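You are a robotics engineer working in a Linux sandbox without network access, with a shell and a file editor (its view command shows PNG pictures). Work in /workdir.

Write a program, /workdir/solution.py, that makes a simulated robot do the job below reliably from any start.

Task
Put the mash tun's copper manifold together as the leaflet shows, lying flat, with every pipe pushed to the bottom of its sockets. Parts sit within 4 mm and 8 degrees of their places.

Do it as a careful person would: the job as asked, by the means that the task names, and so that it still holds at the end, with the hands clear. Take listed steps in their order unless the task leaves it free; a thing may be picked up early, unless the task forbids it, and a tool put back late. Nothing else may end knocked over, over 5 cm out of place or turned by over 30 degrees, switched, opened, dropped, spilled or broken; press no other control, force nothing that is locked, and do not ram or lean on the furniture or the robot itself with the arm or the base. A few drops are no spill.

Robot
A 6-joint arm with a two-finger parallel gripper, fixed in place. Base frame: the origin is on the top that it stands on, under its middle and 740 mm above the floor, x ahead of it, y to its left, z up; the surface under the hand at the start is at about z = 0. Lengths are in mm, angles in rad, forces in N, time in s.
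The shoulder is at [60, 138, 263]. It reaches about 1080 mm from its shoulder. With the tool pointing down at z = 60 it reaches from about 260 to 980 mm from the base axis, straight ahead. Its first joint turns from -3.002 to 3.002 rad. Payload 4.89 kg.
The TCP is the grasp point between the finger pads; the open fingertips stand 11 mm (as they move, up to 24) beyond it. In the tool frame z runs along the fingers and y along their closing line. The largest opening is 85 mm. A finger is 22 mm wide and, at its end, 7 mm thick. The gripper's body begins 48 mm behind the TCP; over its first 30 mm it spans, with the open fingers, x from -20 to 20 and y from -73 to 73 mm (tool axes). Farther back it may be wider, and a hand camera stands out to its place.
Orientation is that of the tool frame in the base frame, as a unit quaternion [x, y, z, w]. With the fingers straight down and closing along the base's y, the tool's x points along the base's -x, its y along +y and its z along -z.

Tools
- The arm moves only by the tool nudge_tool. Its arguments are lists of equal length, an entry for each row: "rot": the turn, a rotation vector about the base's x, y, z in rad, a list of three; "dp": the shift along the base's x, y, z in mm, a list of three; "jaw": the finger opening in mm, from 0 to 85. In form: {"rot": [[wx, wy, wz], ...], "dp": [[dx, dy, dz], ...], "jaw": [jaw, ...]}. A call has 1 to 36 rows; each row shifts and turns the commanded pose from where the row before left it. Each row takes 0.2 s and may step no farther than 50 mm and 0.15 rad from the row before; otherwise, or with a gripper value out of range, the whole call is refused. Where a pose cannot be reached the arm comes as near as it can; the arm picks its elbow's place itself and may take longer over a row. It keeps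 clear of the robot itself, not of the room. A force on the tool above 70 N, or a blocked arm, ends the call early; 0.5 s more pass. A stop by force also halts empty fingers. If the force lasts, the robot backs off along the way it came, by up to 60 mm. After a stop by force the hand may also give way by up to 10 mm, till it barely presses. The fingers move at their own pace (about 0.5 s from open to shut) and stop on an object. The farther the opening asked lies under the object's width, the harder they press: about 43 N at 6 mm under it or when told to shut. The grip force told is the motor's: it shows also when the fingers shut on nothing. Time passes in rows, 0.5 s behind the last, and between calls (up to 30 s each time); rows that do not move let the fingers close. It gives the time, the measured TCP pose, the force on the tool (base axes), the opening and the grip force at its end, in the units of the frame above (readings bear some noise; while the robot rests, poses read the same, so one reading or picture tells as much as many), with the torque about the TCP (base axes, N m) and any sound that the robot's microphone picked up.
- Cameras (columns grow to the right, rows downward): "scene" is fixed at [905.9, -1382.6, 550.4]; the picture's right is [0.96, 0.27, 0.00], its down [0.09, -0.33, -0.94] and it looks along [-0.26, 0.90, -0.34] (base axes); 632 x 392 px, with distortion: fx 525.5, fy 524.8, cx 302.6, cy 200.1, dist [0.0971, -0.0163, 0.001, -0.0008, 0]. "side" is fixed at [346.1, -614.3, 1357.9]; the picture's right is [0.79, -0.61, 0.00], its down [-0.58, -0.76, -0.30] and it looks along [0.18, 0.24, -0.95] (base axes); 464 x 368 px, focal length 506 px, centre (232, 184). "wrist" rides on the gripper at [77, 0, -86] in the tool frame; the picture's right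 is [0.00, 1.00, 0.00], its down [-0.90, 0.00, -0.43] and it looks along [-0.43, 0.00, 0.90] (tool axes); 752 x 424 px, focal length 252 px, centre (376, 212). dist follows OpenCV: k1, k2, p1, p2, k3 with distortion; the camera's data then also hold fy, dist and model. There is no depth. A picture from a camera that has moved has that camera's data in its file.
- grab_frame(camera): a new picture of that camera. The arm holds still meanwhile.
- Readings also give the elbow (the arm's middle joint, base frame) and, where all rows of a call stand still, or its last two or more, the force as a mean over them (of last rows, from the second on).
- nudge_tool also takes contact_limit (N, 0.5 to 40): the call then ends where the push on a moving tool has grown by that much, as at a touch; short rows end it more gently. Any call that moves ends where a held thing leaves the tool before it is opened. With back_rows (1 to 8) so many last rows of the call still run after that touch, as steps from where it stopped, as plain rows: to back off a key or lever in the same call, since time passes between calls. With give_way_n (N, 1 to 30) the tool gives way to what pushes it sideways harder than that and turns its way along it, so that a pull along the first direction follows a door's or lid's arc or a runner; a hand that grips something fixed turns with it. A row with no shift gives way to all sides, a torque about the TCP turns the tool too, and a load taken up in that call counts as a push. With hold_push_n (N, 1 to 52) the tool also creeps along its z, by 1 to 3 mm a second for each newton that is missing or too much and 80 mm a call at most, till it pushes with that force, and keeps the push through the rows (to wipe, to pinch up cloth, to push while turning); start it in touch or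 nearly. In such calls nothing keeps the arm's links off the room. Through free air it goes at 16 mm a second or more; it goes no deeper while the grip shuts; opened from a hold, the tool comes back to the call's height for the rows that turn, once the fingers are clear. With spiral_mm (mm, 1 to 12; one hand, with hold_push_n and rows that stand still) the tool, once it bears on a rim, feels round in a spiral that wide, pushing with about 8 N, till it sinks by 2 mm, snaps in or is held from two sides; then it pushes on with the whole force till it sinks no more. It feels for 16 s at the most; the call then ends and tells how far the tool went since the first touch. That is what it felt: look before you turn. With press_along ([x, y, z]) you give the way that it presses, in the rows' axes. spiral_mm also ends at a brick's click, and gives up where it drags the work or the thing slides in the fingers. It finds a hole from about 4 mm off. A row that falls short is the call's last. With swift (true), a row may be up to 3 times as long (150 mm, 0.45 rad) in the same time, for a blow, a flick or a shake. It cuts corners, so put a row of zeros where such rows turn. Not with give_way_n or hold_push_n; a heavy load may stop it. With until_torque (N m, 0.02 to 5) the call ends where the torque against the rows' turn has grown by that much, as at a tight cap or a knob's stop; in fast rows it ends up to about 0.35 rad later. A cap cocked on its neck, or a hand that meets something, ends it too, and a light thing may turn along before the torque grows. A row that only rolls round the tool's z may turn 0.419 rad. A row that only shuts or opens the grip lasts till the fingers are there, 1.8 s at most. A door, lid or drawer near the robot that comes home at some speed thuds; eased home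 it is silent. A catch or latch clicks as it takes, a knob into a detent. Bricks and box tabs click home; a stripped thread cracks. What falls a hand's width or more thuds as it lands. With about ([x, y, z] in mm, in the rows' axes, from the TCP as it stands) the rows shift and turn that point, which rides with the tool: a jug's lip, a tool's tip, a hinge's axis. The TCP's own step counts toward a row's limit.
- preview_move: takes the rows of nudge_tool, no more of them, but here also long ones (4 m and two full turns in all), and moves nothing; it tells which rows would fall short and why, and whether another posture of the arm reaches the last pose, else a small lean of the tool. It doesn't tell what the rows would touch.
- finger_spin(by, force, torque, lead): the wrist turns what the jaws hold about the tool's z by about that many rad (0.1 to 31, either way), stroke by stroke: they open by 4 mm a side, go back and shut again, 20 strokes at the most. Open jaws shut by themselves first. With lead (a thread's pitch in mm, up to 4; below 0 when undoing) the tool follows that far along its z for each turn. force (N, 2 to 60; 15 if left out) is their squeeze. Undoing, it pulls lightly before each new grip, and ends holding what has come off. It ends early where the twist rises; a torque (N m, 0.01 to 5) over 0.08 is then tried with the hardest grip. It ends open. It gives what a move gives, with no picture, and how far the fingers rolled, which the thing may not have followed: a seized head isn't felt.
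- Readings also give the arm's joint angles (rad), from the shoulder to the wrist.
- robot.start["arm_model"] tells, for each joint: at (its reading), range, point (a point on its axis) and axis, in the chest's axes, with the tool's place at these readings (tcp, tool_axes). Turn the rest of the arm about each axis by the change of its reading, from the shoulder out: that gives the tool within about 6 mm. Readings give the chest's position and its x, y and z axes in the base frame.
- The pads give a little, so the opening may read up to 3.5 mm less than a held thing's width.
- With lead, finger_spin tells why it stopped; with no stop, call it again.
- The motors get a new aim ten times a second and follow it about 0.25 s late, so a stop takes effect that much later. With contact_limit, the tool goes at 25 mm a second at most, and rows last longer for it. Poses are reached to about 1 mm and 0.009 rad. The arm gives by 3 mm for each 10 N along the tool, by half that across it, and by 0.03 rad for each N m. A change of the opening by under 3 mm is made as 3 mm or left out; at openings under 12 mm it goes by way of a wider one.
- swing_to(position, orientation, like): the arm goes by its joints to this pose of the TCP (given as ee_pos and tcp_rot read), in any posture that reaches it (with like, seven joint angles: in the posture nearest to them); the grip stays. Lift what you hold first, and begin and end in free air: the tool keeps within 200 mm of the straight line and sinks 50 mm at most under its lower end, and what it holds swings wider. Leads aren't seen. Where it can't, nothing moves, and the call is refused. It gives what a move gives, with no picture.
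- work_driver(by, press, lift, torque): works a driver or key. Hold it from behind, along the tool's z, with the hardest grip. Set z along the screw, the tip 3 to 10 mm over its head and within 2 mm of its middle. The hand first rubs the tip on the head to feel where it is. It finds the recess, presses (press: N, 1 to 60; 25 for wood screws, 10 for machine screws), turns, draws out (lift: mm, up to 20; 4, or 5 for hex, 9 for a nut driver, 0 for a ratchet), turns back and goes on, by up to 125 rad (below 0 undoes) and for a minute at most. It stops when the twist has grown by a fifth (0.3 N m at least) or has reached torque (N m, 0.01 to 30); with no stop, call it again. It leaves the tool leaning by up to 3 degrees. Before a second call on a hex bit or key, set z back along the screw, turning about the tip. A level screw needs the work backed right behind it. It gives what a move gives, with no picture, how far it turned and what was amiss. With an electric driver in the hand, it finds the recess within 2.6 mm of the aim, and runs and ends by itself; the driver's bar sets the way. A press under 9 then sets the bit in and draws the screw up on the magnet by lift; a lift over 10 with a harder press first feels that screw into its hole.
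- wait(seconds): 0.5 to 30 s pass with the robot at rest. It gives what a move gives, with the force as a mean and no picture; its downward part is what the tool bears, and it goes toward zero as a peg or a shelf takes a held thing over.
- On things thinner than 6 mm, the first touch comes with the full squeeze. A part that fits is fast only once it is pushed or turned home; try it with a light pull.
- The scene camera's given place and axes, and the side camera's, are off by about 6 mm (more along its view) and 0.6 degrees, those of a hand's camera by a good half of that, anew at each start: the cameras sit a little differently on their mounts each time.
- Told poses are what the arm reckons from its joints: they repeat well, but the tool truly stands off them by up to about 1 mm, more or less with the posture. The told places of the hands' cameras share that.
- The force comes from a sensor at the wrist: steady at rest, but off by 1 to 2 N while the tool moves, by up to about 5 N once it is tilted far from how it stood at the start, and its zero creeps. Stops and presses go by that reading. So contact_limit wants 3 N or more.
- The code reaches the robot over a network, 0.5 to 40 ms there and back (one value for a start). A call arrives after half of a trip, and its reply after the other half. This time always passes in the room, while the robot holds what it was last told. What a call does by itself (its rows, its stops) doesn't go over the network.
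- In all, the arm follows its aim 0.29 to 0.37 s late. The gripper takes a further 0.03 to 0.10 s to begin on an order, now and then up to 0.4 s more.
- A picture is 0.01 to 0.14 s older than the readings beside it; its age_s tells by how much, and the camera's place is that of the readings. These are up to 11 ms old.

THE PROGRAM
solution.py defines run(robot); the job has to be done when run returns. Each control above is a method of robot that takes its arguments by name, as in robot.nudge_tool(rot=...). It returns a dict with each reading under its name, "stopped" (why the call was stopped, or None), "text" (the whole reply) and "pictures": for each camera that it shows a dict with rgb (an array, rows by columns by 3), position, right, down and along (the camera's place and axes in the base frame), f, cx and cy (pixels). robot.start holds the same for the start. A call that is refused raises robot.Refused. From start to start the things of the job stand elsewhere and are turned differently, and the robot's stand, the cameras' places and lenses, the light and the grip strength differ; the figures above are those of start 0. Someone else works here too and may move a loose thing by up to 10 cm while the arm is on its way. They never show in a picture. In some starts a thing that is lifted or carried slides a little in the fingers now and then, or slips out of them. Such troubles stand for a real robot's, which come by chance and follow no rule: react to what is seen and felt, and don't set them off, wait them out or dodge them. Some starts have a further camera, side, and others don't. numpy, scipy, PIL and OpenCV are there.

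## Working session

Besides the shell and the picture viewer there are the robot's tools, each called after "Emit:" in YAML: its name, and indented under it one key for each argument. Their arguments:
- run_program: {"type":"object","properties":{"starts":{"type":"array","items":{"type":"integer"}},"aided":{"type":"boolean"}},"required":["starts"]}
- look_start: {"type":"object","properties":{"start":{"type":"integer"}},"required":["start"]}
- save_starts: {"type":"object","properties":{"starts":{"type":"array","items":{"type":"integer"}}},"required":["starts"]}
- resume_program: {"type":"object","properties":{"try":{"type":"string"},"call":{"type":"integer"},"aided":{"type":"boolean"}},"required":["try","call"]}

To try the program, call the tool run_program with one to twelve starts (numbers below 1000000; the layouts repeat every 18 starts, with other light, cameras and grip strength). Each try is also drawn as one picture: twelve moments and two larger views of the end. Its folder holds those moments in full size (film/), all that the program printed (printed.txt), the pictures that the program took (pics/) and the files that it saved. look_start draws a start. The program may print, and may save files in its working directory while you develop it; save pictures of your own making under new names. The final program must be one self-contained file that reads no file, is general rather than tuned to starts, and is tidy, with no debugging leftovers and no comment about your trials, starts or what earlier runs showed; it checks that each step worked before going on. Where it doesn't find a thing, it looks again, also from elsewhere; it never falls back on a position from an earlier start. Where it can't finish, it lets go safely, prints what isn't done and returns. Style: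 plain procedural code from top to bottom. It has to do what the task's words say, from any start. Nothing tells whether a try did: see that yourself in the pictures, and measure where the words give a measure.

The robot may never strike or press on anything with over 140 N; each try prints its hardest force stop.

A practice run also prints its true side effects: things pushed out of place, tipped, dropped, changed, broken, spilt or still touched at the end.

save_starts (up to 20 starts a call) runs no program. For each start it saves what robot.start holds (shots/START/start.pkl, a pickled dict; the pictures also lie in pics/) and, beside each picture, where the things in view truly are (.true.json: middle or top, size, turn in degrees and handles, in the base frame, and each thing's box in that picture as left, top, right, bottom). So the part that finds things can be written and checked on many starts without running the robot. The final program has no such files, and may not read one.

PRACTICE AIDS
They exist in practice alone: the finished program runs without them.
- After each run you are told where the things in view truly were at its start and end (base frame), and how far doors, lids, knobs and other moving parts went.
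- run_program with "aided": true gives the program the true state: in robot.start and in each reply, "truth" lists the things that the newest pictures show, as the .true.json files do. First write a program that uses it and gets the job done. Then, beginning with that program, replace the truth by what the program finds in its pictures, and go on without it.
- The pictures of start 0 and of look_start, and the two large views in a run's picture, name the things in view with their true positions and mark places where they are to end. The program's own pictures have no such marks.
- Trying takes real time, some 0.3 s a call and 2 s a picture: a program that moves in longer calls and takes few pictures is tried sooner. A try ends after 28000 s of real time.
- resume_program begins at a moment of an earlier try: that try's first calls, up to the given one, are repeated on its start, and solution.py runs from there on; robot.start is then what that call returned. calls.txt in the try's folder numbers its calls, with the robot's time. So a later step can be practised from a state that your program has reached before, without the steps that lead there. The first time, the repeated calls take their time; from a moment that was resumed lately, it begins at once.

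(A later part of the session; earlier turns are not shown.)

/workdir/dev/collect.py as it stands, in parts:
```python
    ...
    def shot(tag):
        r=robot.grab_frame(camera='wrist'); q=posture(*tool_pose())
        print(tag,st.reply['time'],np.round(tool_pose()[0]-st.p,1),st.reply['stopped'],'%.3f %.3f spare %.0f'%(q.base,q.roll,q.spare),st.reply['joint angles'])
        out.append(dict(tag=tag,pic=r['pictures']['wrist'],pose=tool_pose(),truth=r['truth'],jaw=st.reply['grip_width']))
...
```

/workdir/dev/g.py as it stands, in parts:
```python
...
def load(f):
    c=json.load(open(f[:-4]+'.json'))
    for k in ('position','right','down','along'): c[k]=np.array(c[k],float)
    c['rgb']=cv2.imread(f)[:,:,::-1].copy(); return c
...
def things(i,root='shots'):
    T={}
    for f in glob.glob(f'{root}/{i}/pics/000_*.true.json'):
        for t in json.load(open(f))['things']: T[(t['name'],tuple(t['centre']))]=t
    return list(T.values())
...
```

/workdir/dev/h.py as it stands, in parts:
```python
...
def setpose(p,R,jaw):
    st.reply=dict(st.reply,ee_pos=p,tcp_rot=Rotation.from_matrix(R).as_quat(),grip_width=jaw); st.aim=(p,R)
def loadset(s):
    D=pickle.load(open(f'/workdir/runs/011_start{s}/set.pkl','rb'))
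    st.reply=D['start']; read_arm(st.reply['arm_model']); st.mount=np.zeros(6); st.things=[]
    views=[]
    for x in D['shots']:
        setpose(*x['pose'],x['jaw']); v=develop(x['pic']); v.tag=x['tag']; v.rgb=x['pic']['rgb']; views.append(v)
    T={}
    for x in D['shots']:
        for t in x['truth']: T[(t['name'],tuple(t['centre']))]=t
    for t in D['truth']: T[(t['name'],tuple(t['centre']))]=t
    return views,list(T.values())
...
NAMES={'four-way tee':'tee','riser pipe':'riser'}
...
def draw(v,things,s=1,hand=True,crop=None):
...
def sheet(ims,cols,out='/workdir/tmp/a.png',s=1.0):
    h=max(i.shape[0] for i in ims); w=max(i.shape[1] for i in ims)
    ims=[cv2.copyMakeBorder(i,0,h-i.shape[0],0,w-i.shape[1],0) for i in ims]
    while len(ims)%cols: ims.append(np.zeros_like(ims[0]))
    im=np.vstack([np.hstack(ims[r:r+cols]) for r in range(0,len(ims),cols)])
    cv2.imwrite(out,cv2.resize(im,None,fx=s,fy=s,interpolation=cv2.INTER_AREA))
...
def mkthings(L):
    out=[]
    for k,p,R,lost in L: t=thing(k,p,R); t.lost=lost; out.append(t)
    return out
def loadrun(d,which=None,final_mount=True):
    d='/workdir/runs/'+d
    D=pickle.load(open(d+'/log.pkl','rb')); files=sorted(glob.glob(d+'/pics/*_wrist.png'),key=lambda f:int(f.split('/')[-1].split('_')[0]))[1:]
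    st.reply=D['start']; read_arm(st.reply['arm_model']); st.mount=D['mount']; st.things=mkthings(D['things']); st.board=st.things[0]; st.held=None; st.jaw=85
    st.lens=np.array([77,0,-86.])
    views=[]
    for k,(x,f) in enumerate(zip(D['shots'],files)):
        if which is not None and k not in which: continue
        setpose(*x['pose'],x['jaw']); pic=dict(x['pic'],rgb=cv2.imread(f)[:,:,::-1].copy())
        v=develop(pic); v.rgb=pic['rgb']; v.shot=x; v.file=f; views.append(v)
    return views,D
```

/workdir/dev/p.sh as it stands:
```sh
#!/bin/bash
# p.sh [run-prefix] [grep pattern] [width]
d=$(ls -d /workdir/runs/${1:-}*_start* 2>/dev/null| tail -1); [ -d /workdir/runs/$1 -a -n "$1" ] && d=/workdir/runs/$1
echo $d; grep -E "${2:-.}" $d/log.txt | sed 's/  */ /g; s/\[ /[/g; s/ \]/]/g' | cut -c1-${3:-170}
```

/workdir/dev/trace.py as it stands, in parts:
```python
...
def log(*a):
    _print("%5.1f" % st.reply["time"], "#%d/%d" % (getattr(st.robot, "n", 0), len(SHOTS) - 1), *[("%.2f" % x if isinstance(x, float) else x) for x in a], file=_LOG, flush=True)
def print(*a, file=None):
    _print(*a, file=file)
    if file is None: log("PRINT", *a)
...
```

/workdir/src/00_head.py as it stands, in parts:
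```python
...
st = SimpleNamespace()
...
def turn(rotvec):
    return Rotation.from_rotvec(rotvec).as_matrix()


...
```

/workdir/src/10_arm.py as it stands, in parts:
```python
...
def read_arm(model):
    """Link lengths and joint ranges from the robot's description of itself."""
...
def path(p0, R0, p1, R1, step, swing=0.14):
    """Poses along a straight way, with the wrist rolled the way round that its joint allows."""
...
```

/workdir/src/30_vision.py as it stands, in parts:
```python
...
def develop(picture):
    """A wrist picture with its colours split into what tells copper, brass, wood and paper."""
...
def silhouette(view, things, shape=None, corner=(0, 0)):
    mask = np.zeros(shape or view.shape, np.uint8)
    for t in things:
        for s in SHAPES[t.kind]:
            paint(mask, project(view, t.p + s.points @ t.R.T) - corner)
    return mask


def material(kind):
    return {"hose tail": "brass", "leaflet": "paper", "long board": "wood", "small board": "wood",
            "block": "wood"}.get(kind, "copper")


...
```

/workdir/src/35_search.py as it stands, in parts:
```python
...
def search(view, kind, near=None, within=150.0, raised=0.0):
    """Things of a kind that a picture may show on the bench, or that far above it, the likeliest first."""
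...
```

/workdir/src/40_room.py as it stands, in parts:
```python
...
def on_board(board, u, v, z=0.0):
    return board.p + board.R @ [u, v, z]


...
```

View /workdir/tmp/a.png

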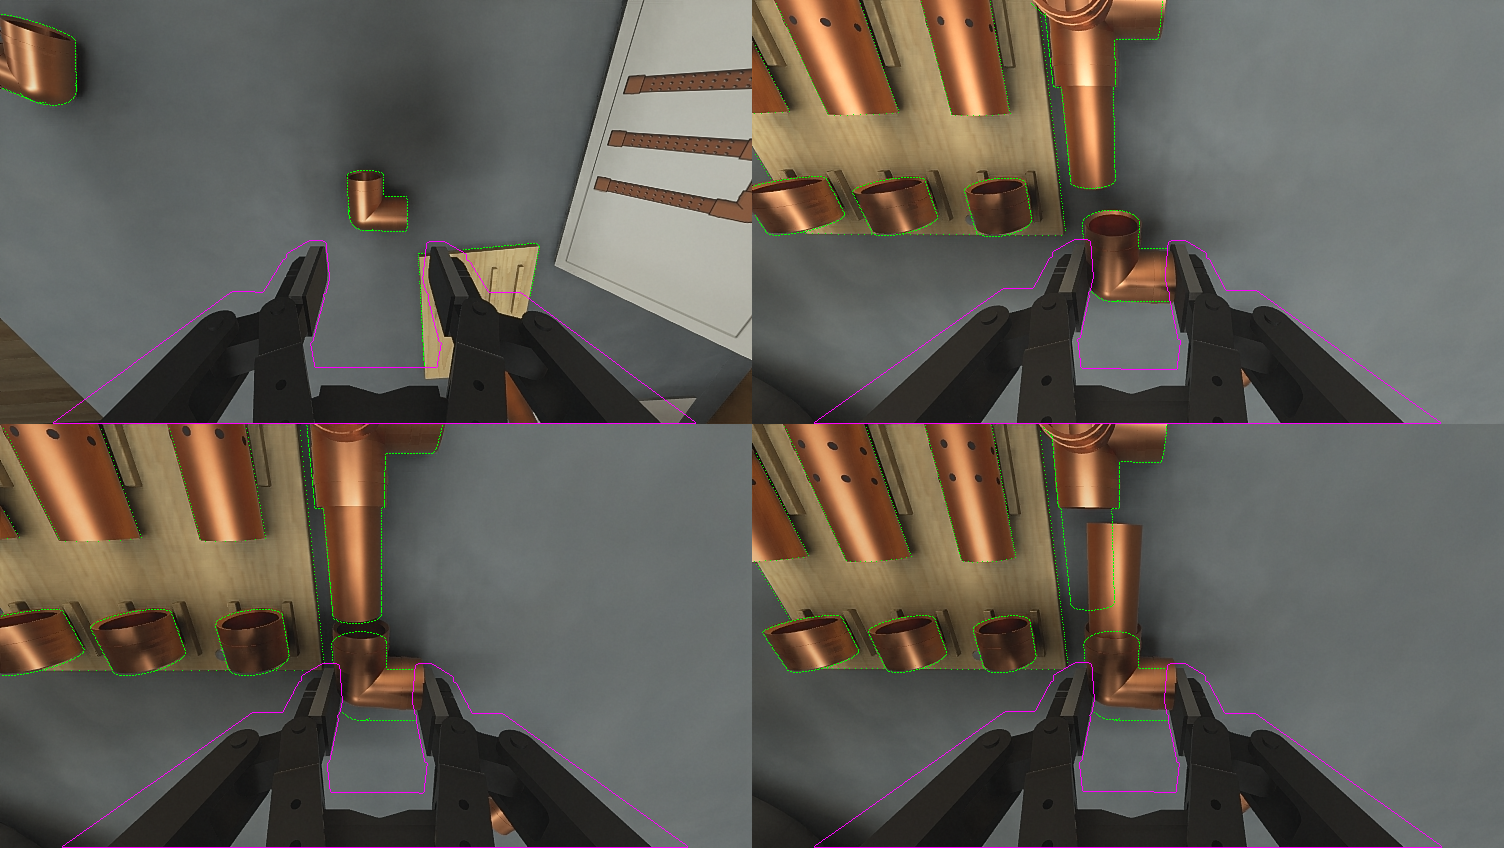

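```bash
cd /workdir; dev/p.sh 024_start23 "." 200 | awk 'NR>1' | grep -n "" | sed -n '1,400p' | grep -vE "STOP stopped in row|hold (1.00|0.9)" | cut -d: -f2- | tail -n +30 | head -120
```

```text
242.1 #156/42 found again elbow[79.1 -320.6 13.]-167.8 z/pitch 13.0 0 score 0.92 true[80. -321. 13.] y-168 t0
243.9 #158/43 see elbow[79.3 -320.5 13.]-167.1 0.84/0.93/-0.2 true[80.1 -320.9 13.] y-168 t0 lean 0 cost -3.4
254.5 #164/44 hold 0.86 [-0.2 0.8 -0.3] [-0.2 -0.8 -0.]
254.5 #164/44 base short[94.5 -77.8 11.8]90.6 0.77/0.96/0.2 true[94.4 -77. 12.] y131 t88
260.4 #171/45 hold 0.69 [-0.5 0.5 0.] [0. -0. 1.]
260.4 #171/45 base short[94.6 -77.7 11.8]90.4 0.87/0.97/0.0 true[94.4 -77. 12.] y131 t88
263.2 #175/46 push gap 12.90 F [-0.7 -2.1 3.2] tee[94.6 -33.5 13.]89.5 0.72/0.95/0.1 true[94.5 -34.5 13.5] y90 t0 true[95.1 -131.5 13.] y88 t0
264.5 #177/47 push gap -0.49 F [-0.5 -2.5 3.4] tee[95. -33.6 13.]89.8 0.82/0.92/-0.6 true[94.5 -33.1 13.5] y90 t0 true[94.4 -118.1 13.] y88 t0
271.5 #181/48 see riser[497.3 63.7 58.5]44.9 0.76/0.87/-0.3 true[497. 61.6 59.] y-0 t0 lean 8 cost 2.1
282.2 #186/48 SLIP riser[463.7 -160.8 109.6]-36.4 after 5.0 s stopped in row 15: the held thing left the tool; the commanded pose is now the measured one
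282.2 #186/48 PRINT Setback: the riser slipped out of the fingers
294.6 #195/51 over tee[94.6 -33.5 13.]90.4 0.59/0.85/-0.2 true[94.5 -33.1 13.5] y90 t0; elbow[93.1 -117.5 13.]88.0 0.82/0.90/0.1 true[94. -117.7 13.] y88 t0;
299.3 #200/54 found again riser[511.5 -161.5 11.]-50.7 z/pitch 11.0 0 score 0.92 true[511.4 -161.2 11.] y39 t90
302.9 #202/55 see elbow[552.7 51.1 13.]85.9 0.95/0.93/-0.3 true[553. 50.8 13.] y86 t0 lean 22 cost 5.0
317.9 #207/55 SLIP elbow[200.3 -233.6 104.]-124.7 after 7.9 s stopped in row 31: the held thing left the tool; the commanded pose is now the measured one
317.9 #207/55 PRINT Setback: the elbow slipped out of the fingers
335.0 #216/58 over tee[93.4 -33.5 13.]89.9 0.68/0.92/0.3 true[94.5 -33.1 13.5] y90 t0; elbow[93.1 -117.7 13.]87.9 0.86/0.91/0.0 true[94. -117.7 13.] y88 t0;
339.2 #221/61 found again elbow[259.9 -180.1 13.]64.1 z/pitch 13.0 0 score 0.89 true[259.6 -180.2 13.] y64 t0
344.3 #223/62 see elbow[260. -180.4 13.]63.5 0.94/0.94/-0.3 true[259.6 -180.1 13.] y64 t0 lean 0 cost -2.0
354.7 #229/63 hold 0.85 [0.6 0. -0.6] [0. 2.4 -0.]
354.7 #229/63 base short[93.6 9. 11.8]89.8 0.95/0.97/0.2 true[94.6 9.3 12.] y180 t92
361.0 #236/64 hold 0.77 [-0.4 0.4 0.] [-0. -0. 0.]
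361.0 #236/64 base short[93.3 8.7 11.8]89.9 0.91/0.97/0.1 true[94.6 9.3 12.] y180 t92
363.8 #240/65 push gap 12.37 F [-0.5 1.1 2.9] tee[94. -34.7 13.]91.1 0.78/0.95/0.4 true[94.5 -33.1 13.5] y90 t0 true[93.9 62.4 12.9] y1 t0
365.1 #242/66 push gap -0.21 F [-0.1 1.9 3.1] tee[94.4 -35.3 13.]90.6 0.78/0.92/-0.5 true[94.5 -34.7 13.5] y91 t0 true[93.2 48.9 12.9] y1 t0
373.0 #246/67 see drill[49.8 0.1 17.]90.0 0.96/0.97/-0.5 true[49.3 0.9 17.] y-0 t90 lean 0 cost 3.6
381.4 #251/67 SLIP drill[49.3 0.2 72.]90.1 after 2.4 s stopped in row 4: the held thing left the tool; the commanded pose is now the measured one
381.4 #251/67 PRINT Setback: the drilled pipe slipped out of the fingers
393.6 #260/70 over tee[93.5 -35.1 13.]90.6 0.63/0.91/0.1 true[94.5 -34.7 13.5] y91 t0; elbow[93.1 -118.8 13.]88.8 0.78/0.89/0.0 true[94.2 -119.3 13.] y90 t0; elbow[92.7 48.5 13.]1.2 0.84/0.94/-0.0 tru
397.7 #265/73 found again drill[49.7 2.5 16.9]89.9 z/pitch 16.9 -0 score 0.90 true[50. 3. 17.] y-0 t90
400.9 #267/74 see drill[49.4 2.8 16.9]89.9 0.98/0.96/-0.5 true[50. 3. 17.] y-0 t90 lean 0 cost 6.4
413.0 #273/75 base tee[93.9 -34.9 13.]90.6 0.68/0.96/0.6 true[94.5 -34.7 13.5] y91 t0
418.9 #280/76 hold 0.84 [0.3 -0.6 0.] [-0. 0. 0.7]
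418.9 #280/76 base tee[94.2 -34.8 13.]90.4 0.70/0.93/0.5 true[94.5 -34.7 13.5] y91 t0
425.1 #284/76 pressed -0.23 F [3.8 0.3 -0.3] true[86. -34.5 13.5] y90 t0 true[177.9 -34.7 13.] y-90 t90
432.5 #289/77 see drill[-0.8 0.6 17.]89.9 0.99/0.97/-0.5 true[-0.2 1. 17.] y-0 t90 lean 0 cost -1.8
443.8 #295/78 base elbow[89.6 -119.4 13.]94.5 0.79/0.93/0.2 true[89.4 -120.1 13.] y94 t0
449.7 #302/79 hold 0.86 [1.1 0.2 0.] [0. -0. -0.2]
449.7 #302/79 base elbow[89.5 -119.1 13.]94.0 0.82/0.94/0.1 true[89.3 -120. 13.] y94 t0
455.5 #306/79 pressed -0.42 F [1.7 -0.6 -0.2] true[86.4 -120. 13.] y90 t0 true[177.8 -119.6 13.] y-90 t90
462.6 #311/80 see drill[-50.3 0.1 17.]90.0 0.98/0.96/-0.6 true[-51.1 1.1 17.] y-0 t90 lean 0 cost -1.8
473.9 #317/81 hold 0.82 [-0.2 -0.2 0.5] [-0. -2.6 -0.]
473.9 #317/81 base elbow[89.4 50. 13.]-4.1 0.68/0.94/0.2 true[89.6 49.5 12.9] y-4 t0
480.5 #324/82 hold 0.89 [1.3 0.4 0.] [-0. -0. 0.]
480.5 #324/82 base elbow[89.8 50.5 13.]-4.5 0.70/0.94/0.2 true[89.6 49.5 12.9] y-4 t0
486.2 #328/82 pressed -0.37 F [2.8 -0.8 -0.3] true[86.8 51. 12.9] y1 t0 true[178.1 50.2 13.] y90 t90
492.2 #333/83 see stop [50.4 -121. 19.]89.5 0.76/0.88/-0.1 true[49.8 -121.4 19.] y-0 t90 lean 0 cost 1.2
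514.2 #346/85 see stop [200.5 -235.4 13.]-124.8 0.97/0.92/-0.2 true[200.9 -234.9 13.] y146 t90 lean 0 cost -2.6
524.7 #352/86 base drill[178. -34.8 11.8]0.3 0.89/0.95/-0.1 true[177.9 -34.7 12.] y-90 t89
531.4 #359/87 base drill[183. -34.8 11.8]0.2 0.87/0.94/-0.1+ true[177.9 -34.7 12.] y-90 t89
537.2 #363/87 pressed -0.40 F [2. -0.7 0.] true[86. -34.5 13.5] y90 t0 true[250. -34.8 13.] y90 t90
544.4 #368/88 see stop [-0.1 -120.2 19.]90.6 0.90/0.91/-0.2 true[-0.4 -120.6 19.] y-0 t90 lean 0 cost -1.9
556.0 #374/89 base drill[178.1 -119.6 11.8]0.1 0.85/0.96/0.1 true[177.8 -119.6 12.] y-90 t89
562.6 #381/90 hold 0.52 [-0.8 1.7 -0.] [-0. -0. -0.1]
562.6 #381/90 PRINT Setback: the drilled pipe is not where it was
577.9 #391/93 over tee[86.1 -35. 13.]90.2 0.79/0.91/-0.3 true[86. -34.5 13.5] y90 t0; elbow[86.3 -119.9 13.]90.5 0.97/0.87/-0.3 true[85.9 -119.5 13.] y90 t0; elbow[86.3 49.8 13.]-0.4 0.94/0.91/-0.3 tr
582.1 #396/96 found again stop [282. -118.3 13.]-178.7 z/pitch 13.0 0 score 0.85 true[282.4 -118.3 14.] y90 t90
584.3 #398/97 see stop [281.8 -118.1 13.]179.1 0.88/0.91/-0.1 true[282.4 -118.3 14.] y90 t90 lean 0 cost 1.2
594.5 #404/98 hold 0.89 [-4. 0.1 4.3] [0. -7.2 -0.]
605.8 #411/99 see stop [-50. -120.5 19.]90.8 0.89/0.94/-0.2 true[-49.9 -120.5 19.] y-0 t90 lean 0 cost -2.2
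616.7 #417/100 hold 0.85 [-3. -0.1 -0.6] [-0. 1.3 -0.]
616.7 #417/100 base drill[178.1 -119.5 11.8]0.2 0.80/0.96/-0.1 true[177.8 -119.6 12.] y-90 t89
623.1 #424/101 base drill[177.9 -119. 11.8]0.1 0.83/0.59/0.1 true[177.8 -119.6 12.] y-90 t89
628.5 #428/101 pressed -0.15 F [3.6 -0.5 0.1] true[85.9 -119.5 13.] y89 t0 true[249.9 -121.1 14.] y90 t90
635.0 #433/102 see stop [197.1 -240.3 13.]-124.1 0.97/0.90/-0.2 true[197.3 -239.8 13.] y145 t90 lean 0 cost -2.9
644.9 #439/103 hold 0.85 [-4.9 0.2 3.8] [-0. -7.6 0.]
644.9 #439/103 base drill[177.8 50.4 11.8]-179.4 0.92/0.95/0.0 true[178.1 50.2 12.] y90 t91
650.7 #446/104 hold 0.20 [2.3 0.7 0.] [0. -0. -0.1]
650.7 #446/104 base drill[178.4 50.7 11.8]-179.3 0.91/0.68/0.1 true[178.1 50.2 12.] y90 t91
656.1 #450/104 pressed 6.60 F [0.4 -0.6 -0.1] true[85.5 49.7 13.9] y2 t2 true[250.2 50. 14.] y90 t91
659.7 #453/105 hold 0.00 [-0. 0. -0.] [-0. -0. 0.]
659.7 #453/105 PRINT Setback: the drilled pipe is not where it was
663.3 #455/106 hold 0.00 [-0. -0. 0.] [-0. -0. -0.]
680.2 #466/109 over tee[87.6 -34.7 13.]89.5 0.79/0.91/-0.2 true[88.1 -35.2 13.5] y90 t0; elbow[86. -119.9 13.]90.1 0.97/0.86/-0.4 true[85.9 -119.4 13.] y90 t0; elbow[86.3 50.1 13.]-0.2 0.93/0.91/-0.4 
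684.7 #471/112 found again drill[125.7 -228.1 11.]174.9 z/pitch 11.0 0 score 0.83 true[121.7 -227.6 12.] y85 t89
700.1 #484/119 ruled out stop [-260.1 -47.6 13.]176.9 0.54
729.1 #498/126 PRINT Setback: the stop end is not to be seen
742.5 #505/129 over tee[87.8 -35.1 13.]89.9 0.73/0.92/-0.3 true[88.1 -35.2 13.5] y90 t0; elbow[86.2 -120.3 13.]90.1 0.94/0.88/-0.4 true[85.9 -119.4 13.] y90 t0; elbow[86.2 49.7 13.]0.5 0.87/0.90/-0.3 
756.5 #518/136 ruled out stop [-259.5 -47.8 13.]-177.1 0.52
785.6 #532/143 PRINT Setback: the stop end is not to be seen
798.9 #539/146 over tee[87.8 -35. 13.]90.0 0.77/0.91/-0.3 true[88.1 -35.2 13.5] y90 t0; elbow[86.3 -119.9 13.]89.9 0.97/0.89/-0.3 true[85.8 -119.4 13.] y90 t0; elbow[86.4 49.8 13.]-0.2 0.87/0.92/-0.3 
827.8 #562/158 ruled out stop [-543.7 -31. 13.]116.9 0.00
831.2 #563/158 STOP reach
831.2 #563/158 PRINT Setback: the stop end is not to be seen
833.0 #565/158 STOP reach
833.9 #566/158 STOP reach
833.9 #566/158 PRINT Setback: the arm was stopped on its way
835.6 #568/158 STOP reach
836.5 #569/158 STOP reach
836.5 #569/158 PRINT Setback: the arm was stopped on its way
838.2 #571/158 STOP reach
839.1 #572/158 STOP reach
839.1 #572/158 PRINT Setback: the arm was stopped on its way
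840.9 #574/158 STOP reach
841.8 #575/158 STOP reach
841.8 #575/158 PRINT Setback: the arm was stopped on its way
843.5 #577/158 STOP reach
843.5 #577/158 PRINT Not done. Not fitted: drilled pipe, stop end, riser, hose tail - out of place: none
```

```bash
cd /workdir; grep -h "push gap" runs/02[0-4]*/log.txt | awk '{print $5}' | sort -n | tr '\n' ' '; echo; echo; grep -h "pressed" runs/02[0-4]*/log.txt | awk '{print $4}' | sort -n | tr '\n' ' '; echo; echo;  grep -h " hold" runs/02[0-4]*/log.txt | awk '{print $4}' | sort -n | uniq -c | awk '{printf "%s:%s ", $2, $1}'
```

```text
-4.38 -1.60 -1.54 -1.52 -1.36 -1.29 -1.10 -0.85 -0.83 -0.82 -0.80 -0.71 -0.51 -0.49 -0.26 -0.21 -0.21 -0.10 -0.10 0.00 0.05 0.08 0.09 0.12 0.13 0.15 0.15 0.16 0.16 0.16 0.17 0.21 0.22 0.28 0.34 0.34 0.36 0.39 0.46 0.48 0.49 0.58 0.60 0.67 0.68 0.77 1.50 6.90 8.37 10.41 10.44 10.54 10.67 10.72 10.74 10.75 10.76 10.76 10.88 10.90 10.96 10.97 11.10 11.14 11.20 11.25 11.28 11.33 11.36 11.42 11.45 11.57 11.58 11.59 11.64 11.66 11.70 11.71 11.74 11.78 11.78 11.84 11.88 11.89 11.93 11.99 12.11 12.29 12.37 12.45 12.60 12.84 12.88 12.90 13.09 13.22 13.59 13.59 14.37 14.68 14.79 16.57 

-1.24 -0.82 -0.69 -0.63 -0.55 -0.55 -0.51 -0.49 -0.47 -0.46 -0.44 -0.42 -0.40 -0.40 -0.40 -0.37 -0.37 -0.36 -0.36 -0.36 -0.32 -0.30 -0.28 -0.27 -0.27 -0.25 -0.24 -0.23 -0.21 -0.18 -0.15 -0.15 -0.13 -0.12 -0.09 -0.08 -0.07 -0.05 -0.04 -0.02 0.02 0.03 0.03 0.04 0.06 0.17 0.19 0.20 0.22 0.25 0.39 0.42 0.54 6.60 12.25 12.38 18.00 18.29 18.38 18.46 18.57 18.91 19.12 19.59 19.66 19.85 19.90 19.95 20.02 

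0.00:4 0.20:1 0.23:1 0.25:1 0.26:1 0.27:2 0.30:1 0.31:1 0.32:1 0.36:1 0.37:1 0.39:1 0.47:1 0.52:1 0.53:2 0.54:2 0.56:1 0.57:1 0.58:1 0.59:1 0.60:3 0.62:3 0.64:1 0.65:1 0.66:2 0.68:3 0.69:3 0.70:3 0.71:3 0.72:2 0.73:4 0.74:4 0.75:6 0.76:4 0.77:8 0.78:4 0.79:8 0.80:4 0.81:7 0.82:5 0.83:10 0.84:9 0.85:19 0.86:13 0.87:11 0.88:14 0.89:6 0.90:11 0.91:6 0.92:12 0.93:20 0.94:8 0.95:17 0.96:13 0.97:9 0.98:22 0.99:13 1.00:29 
```

```bash
cd /workdir; cat > tmp/v2.py <<'E'
exec(open('/workdir/dev/h.py').read())
# crops of the middle, enlarged; with the copper edge image beside
run_=sys.argv[1]; idx=[int(a) for a in sys.argv[2].split(',')]
views,D=loadrun(run_,which=idx)
ims=[];ed=[]
for v in views:
    st.things=mkthings(v.shot['things'])
    c=(300,90,460,330)
    ims.append(draw(v,[t for t in st.things if t.kind!='leaflet' and not t.lost and np.linalg.norm(t.p-v.p)<450],s=2,crop=c))
    e=np.clip(v.edges['copper']*4+40,0,255).astype(np.uint8)[c[1]:c[3],c[0]:c[2]]
    ed.append(cv2.cvtColor(cv2.resize(e,None,fx=2,fy=2,interpolation=cv2.INTER_CUBIC),cv2.COLOR_GRAY2BGR))
sheet(ims+ed,len(ims))
E
python3 tmp/v2.py 024_start23 87,89,90,103,104
```

```text
(no output)
```

View /workdir/tmp/a.png

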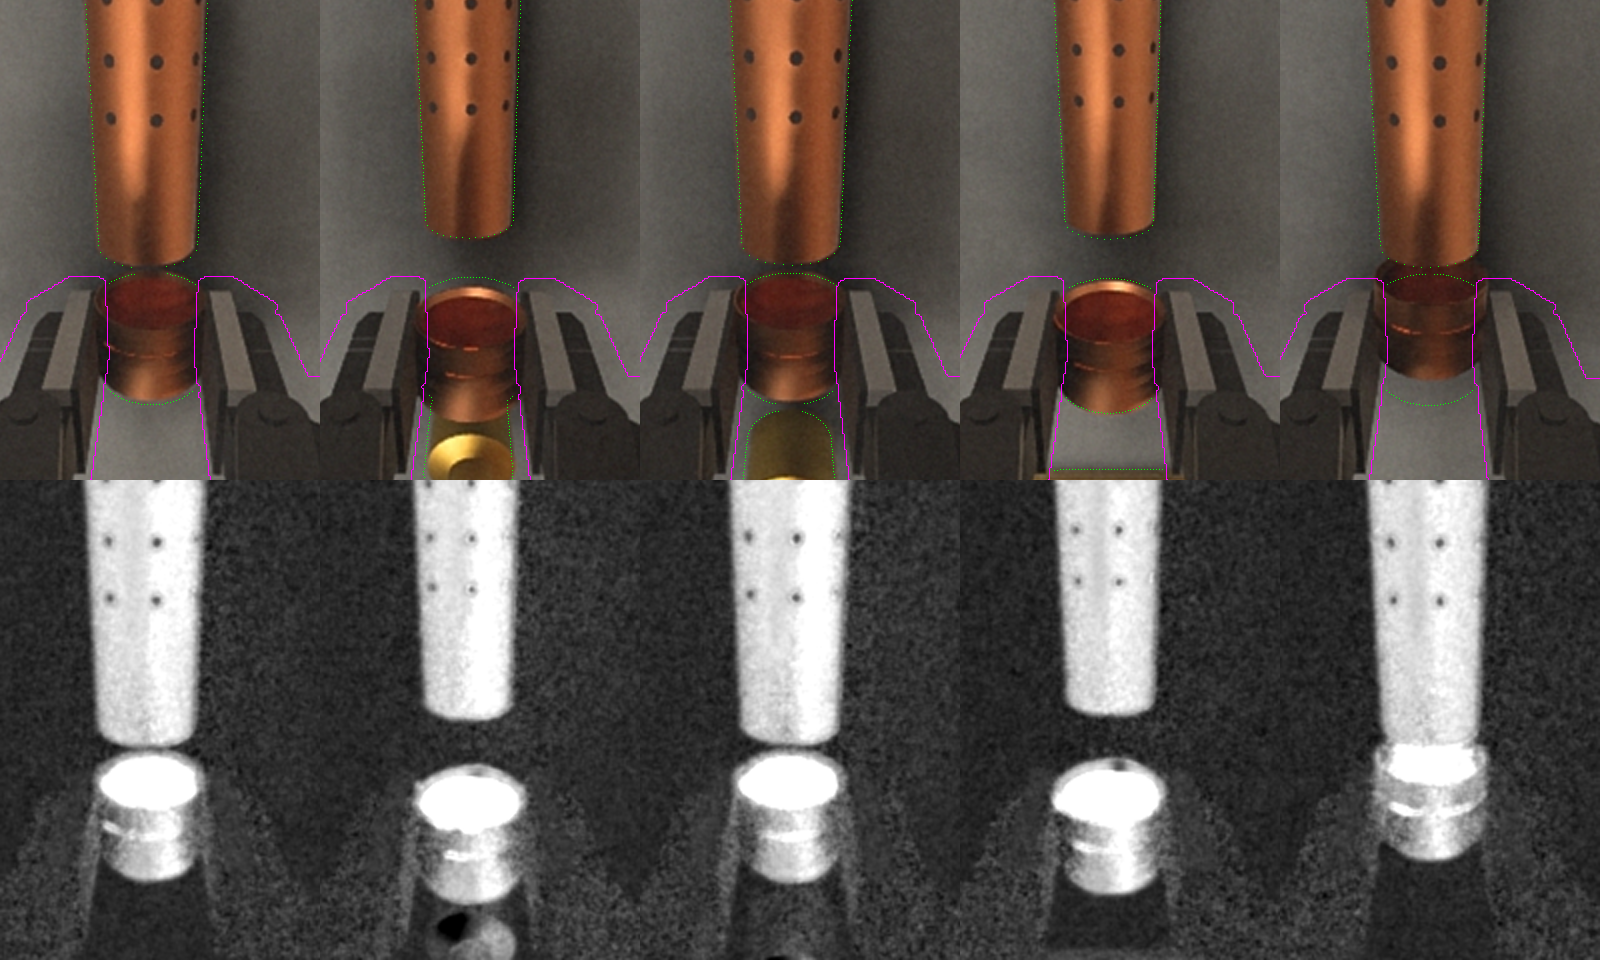

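```bash
cd /workdir; ls runs | tr '\n' ' '; python3 - <<'E'
import pickle
D=pickle.load(open('/workdir/runs/024_start23/log.pkl','rb'))
s=D['shots'][89]; print(s.keys()); 
for t in s['truth']: print({k:v for k,v in t.items() if k!='box'})
E
for r in runs/01[4-9]* runs/02*; do echo -n "$r $(grep -c ' hold' $r/log.txt) $(head -c 30 $r/log.txt | head -1); "; done
```

```text
002_start0 003_start0 004_start0 005_start0 006_start0 007_start0 008_start0 009_start0 010_start0 011_start1 011_start11 011_start13 011_start16 011_start4 011_start9 012_start0 012_start10 012_start12 012_start14 012_start15 012_start17 012_start2 012_start3 012_start5 012_start6 012_start7 012_start8 013_start8 014_start8 015_start8 016_start8 017_start1 018_start3 019_start17 020_start9 021_start1 021_start17 021_start4 022_start3 022_start6 023_start12 023_start3 024_start19 024_start20 024_start23 024_start25 024_start28 024_start34 dict_keys(['n', 'time', 'pic', 'pose', 'jaw', 'mount', 'truth', 'things'])
{'name': 'four-way tee', 'centre': [563.0, -129.0, 22.0], 'size': [60.0, 43.0, 43.0], 'yaw': 45.0, 'tilt': 0, 'foot_top_z': [0.0, 43.0]}
{'name': 'drilled pipe', 'centre': [682.0, -128.0, 12.0], 'size': [22.0, 22.0, 160.0], 'yaw': 45.0, 'tilt': 91, 'foot_top_z': [-4.0, 28.0]}
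{'name': 'stop end', 'centre': [400.0, -88.0, 19.0], 'size': [26.0, 26.0, 20.0], 'yaw': -45.0, 'tilt': 90, 'foot_top_z': [6.0, 32.0]}
{'name': 'drilled pipe', 'centre': [562.0, -248.0, 12.0], 'size': [22.0, 22.0, 160.0], 'yaw': -135.0, 'tilt': 89, 'foot_top_z': [-1.0, 25.0]}
{'name': 'stop end', 'centre': [637.0, -322.0, 33.0], 'size': [26.0, 26.0, 20.0], 'yaw': 45.0, 'tilt': 92, 'foot_top_z': [19.0, 46.0]}
{'name': 'drilled pipe', 'centre': [622.0, -188.0, 13.0], 'size': [22.0, 22.0, 160.0], 'yaw': -135.0, 'tilt': 90, 'foot_top_z': [-3.0, 28.0]}
{'name': 'stop end', 'centre': [673.0, -239.0, 13.0], 'size': [26.0, 26.0, 20.0], 'yaw': 45.0, 'tilt': 90, 'foot_top_z': [0.0, 26.0]}
{'name': 'short pipe', 'centre': [527.0, -153.0, 13.0], 'size': [22.0, 22.0, 60.0], 'yaw': -45.0, 'tilt': 90, 'foot_top_z': [2.0, 24.0]}
{'name': 'elbow', 'centre': [617.0, -76.0, 13.0], 'size': [43.0, 43.0, 26.0], 'yaw': -44.0, 'tilt': 0, 'foot_top_z': [0.0, 26.0]}
{'name': 'short pipe', 'centre': [587.0, -93.0, 13.0], 'size': [22.0, 22.0, 60.0], 'yaw': 135.0, 'tilt': 90, 'foot_top_z': [1.0, 24.0]}
{'name': 'elbow', 'centre': [509.0, -183.0, 13.0], 'size': [43.0, 43.0, 26.0], 'yaw': 45.0, 'tilt': 0, 'foot_top_z': [0.0, 26.0]}
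{'name': 'riser pipe', 'centre': [769.0, -513.0, 11.0], 'size': [22.0, 22.0, 105.0], 'yaw': -6.0, 'tilt': 90, 'foot_top_z': [-3.0, 26.0]}
{'name': 'hose tail', 'centre': [671.0, -356.0, 26.0], 'size': [26.0, 26.0, 52.0], 'yaw': 158.0, 'tilt': 0, 'foot_top_z': [0.0, 52.0]}
{'name': 'leaflet', 'centre': [839.0, -41.0, 133.0], 'size': [420.0, 193.0, 265.0], 'yaw': -44.0, 'tilt': 0, 'foot_top_z': [0.0, 265.0]}
{'name': 'thumb nut', 'centre': [948.0, -537.0, 7.0], 'size': [25.0, 25.0, 14.0], 'yaw': -45.0, 'tilt': 0, 'foot_top_z': [0.0, 14.0]}
{'name': 'scorched impeller', 'centre': [1025.0, -502.0, 14.0], 'size': [48.0, 48.0, 27.0], 'yaw': -45.0, 'tilt': 0, 'foot_top_z': [0.0, 27.0]}
runs/014_start8  ; runs/015_start8  ; runs/016_start8  ; runs/017_start1  ; runs/018_start3  ; runs/019_start17  ; runs/020_start9 30  22.0 #15/6 survey [ 1.1 -0.4 ; runs/021_start1 19  21.5 #15/6 survey [-0.8 -1.7 ; runs/021_start17 28  21.5 #15/6 survey [ 1.3 -3.7 ; runs/021_start4 25  21.8 #15/6 survey [-3.   0.1 ; runs/022_start3 1  21.2 #15/6 survey [ 1.4  2.4 ; runs/022_start6 43  21.4 #15/6 survey [ 0.6 -3.9 ; runs/023_start12 41  22.1 #15/6 survey [ 1.3 -0.4 ; runs/023_start3 32  21.1 #15/6 survey [ 1.3  2.7 ; runs/024_start19 7  22.7 #15/6 survey [ 2.   2.5 ; runs/024_start20 14  22.4 #15/6 survey [-0.3 -2.1 ; runs/024_start23 29  21.4 #15/6 survey [1.  1.  4.; runs/024_start25 13  21.9 #15/6 survey [ 2.3 -1.7 ; runs/024_start28 29  21.1 #15/6 survey [-2.4 -3.2 ; runs/024_start34 35  22.4 #15/6 survey [ 3.2 -2.8 ; grep: runs/014_start8/log.txt: No such file or directory
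head: cannot open 'runs/014_start8/log.txt' for reading: No such file or directory
grep: runs/015_start8/log.txt: No such file or directory
head: cannot open 'runs/015_start8/log.txt' for reading: No such file or directory
grep: runs/016_start8/log.txt: No such file or directory
head: cannot open 'runs/016_start8/log.txt' for reading: No such file or directory
grep: runs/017_start1/log.txt: No such file or directory
head: cannot open 'runs/017_start1/log.txt' for reading: No such file or directory
grep: runs/018_start3/log.txt: No such file or directory
head: cannot open 'runs/018_start3/log.txt' for reading: No such file or directory
grep: runs/019_start17/log.txt: No such file or directory
head: cannot open 'runs/019_start17/log.txt' for reading: No such file or directory
```

```bash
cd /workdir; cat > dev/cases.py <<'E'
# cases from the logs of aided runs; exec after dev/h.py
import re,os
def truth_of(shot,t):
    T=[x for x in (shot['truth'] or []) if NAMES.get(x['name'],x['name'])==t.kind]
    if not T: return None
    x=min(T,key=lambda x:np.linalg.norm(np.array(x['centre'])-t.p)); c=np.array(x['centre'],float); R=turn(Z*np.radians(x['yaw']))
    if t.kind=='tee': c=c-8.5*Z+R@Y*8.5
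    if t.kind=='elbow': c=c+t.R@np.array([-8.5,8.5,0])
    return (c,x) if np.linalg.norm(c-t.p)<25 else None
def cases(runs,tags):
    for r in runs:
        d='/workdir/runs/'+r
        if not os.path.exists(d+'/log.pkl'): continue
        L=[]
        for line in open(d+'/log.txt'):
            m=re.match(r'\s*([\d.]+) #(\d+)/(\d+)\s+(\w+) (.*)',line)
            if m and m[4] in tags: L.append((int(m[3]),m[4],m[5]))
        D=pickle.load(open(d+'/log.pkl','rb')); files=sorted(glob.glob(d+'/pics/*_wrist.png'),key=lambda f:int(f.split('/')[-1].split('_')[0]))[1:]
        st.reply=D['start']; read_arm(st.reply['arm_model']); st.mount=D['mount']; st.lens=np.array([77,0,-86.]); last=None
        for k,tag,rest in L:
            x=D['shots'][k]; setpose(*x['pose'],x['jaw'])
            if last!=k:
                pic=dict(x['pic'],rgb=cv2.imread(files[k])[:,:,::-1].copy()); v=develop(pic); v.rgb=pic['rgb']; v.shot=x; last=k
            st.things=mkthings(x['things']); st.board=st.things[0]; st.held=None
            parts=[t for t in st.things if material(t.kind) in('copper','brass')]
            p,R=x['pose']
            held=min(parts,key=lambda t:np.linalg.norm(t.p-p-15*R[:,2])*(0.5 if t.kind in('drilled pipe','riser') else 1))
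            if tag=='hold':
                t=held
            else:
                m=re.search(r'([a-z ]{3,5})\[\s*([-\d.]+)\s+([-\d.]+)\s+([-\d.]+)\s*\]',rest[rest.index('tee['):] if tag=='push' else rest)
                q=on_board(st.board,*[float(a) for a in m.groups()[1:]])
                t=min((s for s in parts if s.kind[:5].strip()==m[1].strip()),key=lambda s:np.linalg.norm(s.p-q))
            if tag in('hold','base','push'):
                held.hold=(R.T@(held.p-p),R.T@held.R); held.width=x['jaw']; st.held=held
            yield r,k,tag,v,t,truth_of(x,t)
RUNS=sorted(os.path.basename(os.path.dirname(f)) for f in glob.glob('/workdir/runs/0[2-9]*/log.txt'))
E
cat > tmp/c1.py <<'E'
exec(open('/workdir/dev/h.py').read()); exec(open('/workdir/dev/cases.py').read())
out=[]
for r,k,tag,v,t,tr in cases(RUNS,['hold']):
    if tr is None: continue
    p,R=v.tool; e0=R.T@(t.p-tr[0])
    out.append((r,k,t.kind,t.p[2],e0,tr[1]['tilt']))
for kind in sorted({o[2] for o in out}):
  for lev in (0,1):
    E=np.array([o[4] for o in out if o[2]==kind and (o[3]<16.5)==lev])
    if len(E): print(kind,'level' if lev else 'air',len(E),'mean',E.mean(0),'sd',E.std(0),'max',np.abs(E).max(0))
for o in out:
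    if np.linalg.norm(o[4])>3: print(o[0],o[1],o[2],round(o[3]),o[4],o[5])
E
time python3 tmp/c1.py
```

```text
drilled pipe air 36 mean [-0.22  0.05  0.05] sd [0.8  0.45 0.53] max [1.7  0.95 2.  ]
drilled pipe level 30 mean [-0.6   0.05 -0.1 ] sd [0.73 0.43 0.48] max [1.91 0.93 0.96]
elbow air 42 mean [-0.7  -0.01  0.12] sd [2.5  0.53 0.6 ] max [9.99 1.18 2.61]
elbow level 22 mean [-1.68  0.15 -0.02] sd [3.65 0.58 0.16] max [10.04  1.3   0.31]
hose tail air 11 mean [-0.31  0.21 -0.27] sd [0.85 0.28 0.89] max [1.97 0.59 2.7 ]
riser air 12 mean [-0.12  0.07 -0.21] sd [1.02 0.41 0.97] max [2.09 0.73 3.1 ]
short pipe air 40 mean [0.04 0.08 0.17] sd [0.79 0.46 0.8 ] max [3.66 0.93 2.13]
short pipe level 34 mean [-0.36  0.05  0.18] sd [1.12 0.53 0.43] max [3.94 1.05 1.68]
stop end air 60 mean [ 0.11  0.05 -0.5 ] sd [1.65 0.43 3.03] max [ 6.47  1.14 18.4 ]
stop end level 40 mean [-2.25 -0.16 -0.25] sd [2.85 0.38 1.18] max [7.39 1.09 3.  ]
tee air 19 mean [-0.07  0.11  0.12] sd [0.52 0.52 0.36] max [0.92 0.98 0.7 ]
020_start9 24 elbow 13 [-3.67  0.81  0.11] 1
020_start9 73 stop end 13 [-4.38  0.41 -0.  ] 90
020_start9 76 stop end 13 [-7.39 -0.22 -0.03] 90
020_start9 79 stop end 13 [-6.3   0.05 -0.02] 89
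021_start1 32 elbow 31 [-2.95 -0.15  0.88] 0
021_start1 35 elbow 13 [-3.92  0.68  0.29] 1
021_start17 31 elbow 13 [-4.24  0.02 -0.09] 2
021_start17 82 stop end 13 [-4.73 -0.82  0.01] 90
021_start17 88 stop end 13 [-4.48 -0.1   0.  ] 89
021_start4 44 stop end 30 [-0.18 -0.43  3.4 ] 90
021_start4 50 stop end 29 [ 0.08 -0.3  -3.  ] 85
021_start4 51 stop end 13 [-5.79 -0.99  0.  ] 90
022_start6 124 riser 70 [-1.22  0.52 -3.1 ] 2
023_start12 50 elbow 13 [-3.6   0.45 -0.08] 1
023_start12 100 stop end 31 [ -0.26  -0.14 -18.4 ] 90
023_start12 154 stop end 13 [-6.05  0.1   1.01] 90
023_start12 157 stop end 13 [-5.36 -0.21 -0.01] 90
023_start3 94 stop end 13 [-2.85  0.24 -3.  ] 0
023_start3 95 stop end 29 [ 2.63 -0.41 -2.59] 1
023_start3 96 stop end 13 [ 1.21 -0.21 -2.99] 0
023_start3 97 stop end 29 [ 2.3   0.27 -2.59] 1
023_start3 98 stop end 13 [ 2.67 -0.   -3.  ] 0
023_start3 99 stop end 30 [ 2.75  0.02 -2.3 ] 1
023_start3 104 stop end 29 [ 2.57 -0.54 -2.8 ] 0
023_start3 105 stop end 12 [ 2.38 -0.57 -2.4 ] 0
023_start3 106 stop end 29 [ 2.28  0.53 -1.9 ] 1
023_start3 107 stop end 13 [ 2.18  0.33 -2.9 ] 0
023_start3 108 stop end 28 [ 2.84  0.55 -3.  ] 1
023_start3 109 stop end 13 [ 1.68 -0.2  -3.  ] 0
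023_start3 110 stop end 31 [ 2.08 -0.21 -2.9 ] 1
024_start20 24 elbow 13 [-7.64  1.03 -0.31] 2
024_start20 27 elbow 29 [-7.3   1.18  0.05] 1
024_start20 28 elbow 31 [-2.4   0.03  2.61] 6
024_start20 49 short pipe 12 [3.94 0.4  1.68] 94
024_start20 50 short pipe 29 [3.66 0.29 1.18] 94
024_start23 86 stop end 29 [0.88 0.04 3.4 ] 92
024_start23 89 stop end 29 [1.4 0.2 3.9] 92
024_start23 104 stop end 13 [-6.47 -0.08 -0.01] 90
024_start23 105 stop end 29 [-6.15  0.34  0.3 ] 90
024_start23 106 stop end 31 [-6.47  0.06 -0.29] 90
024_start25 22 elbow 13 [-10.04   0.43  -0.25] 0
024_start25 25 elbow 29 [-9.46  0.51 -0.56] 0
024_start25 26 elbow 31 [-9.99  0.02 -0.64] 2
024_start28 28 elbow 13 [-4.73  1.3  -0.01] 1
024_start28 35 elbow 13 [ 3.41 -1.16 -0.11] 0
024_start28 51 stop end 13 [-5.71 -0.02 -0.01] 90
024_start28 54 stop end 13 [-6.09 -0.   -0.03] 90
024_start28 57 stop end 13 [-5.19 -0.01 -0.01] 90
024_start34 30 elbow 13 [-9.41 -0.47 -0.13] 1
024_start34 62 stop end 13 [-4.84  0.03  1.08] 90
024_start34 65 stop end 13 [-4.57  0.13 -0.02] 90
024_start34 74 stop end 29 [ 0.26 -0.15  3.23] 89
024_start34 76 stop end 29 [-0.11  0.52 -8.91] 78
024_start34 89 stop end 13 [-6.09  0.   -0.03] 90
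real	0m13.982s
user	0m13.647s
sys	0m0.323s
```

```bash
cd /workdir; cat > tmp/c2.py <<'E'
exec(open('/workdir/dev/h.py').read()); exec(open('/workdir/dev/cases.py').read())
seen=set()
for r,k,tag,v,t,tr in cases(RUNS,['hold']):
    if (r,t.kind) in seen or t.kind not in('elbow','stop end'): continue
    seen.add((r,t.kind))
    e=v.edges['copper']; m=cv2.erode((v.stuff['copper']>0).astype(np.uint8),np.ones((5,5)))>0
    own=m&(silhouette(v,[t])>0)
    print(r,t.kind,'all',np.percentile(e[m],[10,30,50,70,90,99]).round(),'own',np.percentile(e[own],[10,30,50,70,90,99]).round(),'bg',np.percentile(e[v.stuff['copper']<0],[10,50,90]).round())
E
python3 tmp/c2.py
```

```text
020_start9 elbow all [30. 35. 39. 43. 47. 71.] own [30. 34. 39. 42. 46. 50.] bg [-2.  0.  3.]
020_start9 stop end all [32. 37. 41. 45. 48. 51.] own [29. 32. 35. 38. 42. 46.] bg [-2.  0.  3.]
021_start1 elbow all [24. 27. 37. 44. 58. 92.] own [32. 38. 44. 59. 82. 92.] bg [-1.  0.  4.]
021_start17 elbow all [36. 42. 47. 54. 63. 80.] own [35. 40. 42. 44. 66. 88.] bg [-1.  0.  8.]
021_start17 stop end all [39. 44. 47. 49. 51. 75.] own [37. 47. 54. 69. 81. 95.] bg [-1.  0.  3.]
021_start4 elbow all [36. 41. 47. 53. 63. 72.] own [35. 39. 42. 48. 62. 85.] bg [-1.  1. 10.]
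021_start4 stop end all [33. 39. 44. 47. 50. 54.] own [30. 34. 37. 41. 45. 47.] bg [-1.  0.  3.]
022_start6 elbow all [30. 35. 38. 42. 53. 73.] own [29. 34. 37. 40. 50. 74.] bg [-1.  0.  3.]
022_start6 stop end all [32. 38. 42. 47. 51. 55.] own [28. 31. 34. 38. 42. 48.] bg [-2. -0.  2.]
023_start12 elbow all [35. 39. 43. 47. 54. 71.] own [33. 38. 42. 50. 58. 74.] bg [-1.  0.  2.]
023_start12 stop end all [38. 42. 46. 49. 54. 58.] own [36. 38. 40. 44. 48. 52.] bg [-1.  0.  2.]
023_start3 elbow all [35. 40. 45. 50. 61. 67.] own [34. 37. 39. 42. 49. 72.] bg [-1.  0.  9.]
023_start3 stop end all [31. 36. 40. 44. 48. 51.] own [29. 32. 35. 38. 41. 43.] bg [-1. -0.  2.]
024_start19 elbow all [26. 28. 30. 34. 66. 93.] own [32. 38. 49. 68. 86. 98.] bg [-2.  1.  8.]
024_start20 elbow all [30. 34. 39. 42. 45. 51.] own [30. 34. 39. 42. 46. 50.] bg [-1.  0.  2.]
024_start23 elbow all [ 35.  42.  47.  59.  98. 120.] own [32. 37. 40. 42. 46. 50.] bg [-2.  1. 13.]
024_start23 stop end all [34. 39. 43. 47. 51. 55.] own [31. 34. 38. 41. 46. 50.] bg [-2.  0.  2.]
024_start25 elbow all [36. 41. 46. 53. 64. 77.] own [35. 38. 40. 44. 66. 90.] bg [-2.  1.  9.]
024_start28 elbow all [36. 41. 48. 54. 62. 71.] own [34. 38. 40. 45. 62. 82.] bg [-1.  0.  9.]
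024_start28 stop end all [33. 38. 42. 46. 50. 54.] own [30. 33. 37. 40. 45. 50.] bg [-2.  0.  2.]
024_start34 elbow all [33. 38. 41. 46. 64. 87.] own [33. 38. 41. 46. 64. 87.] bg [-1.  0.  4.]
024_start34 stop end all [33. 38. 42. 46. 48. 51.] own [31. 33. 36. 39. 42. 44.] bg [-1.  0.  2.]
```

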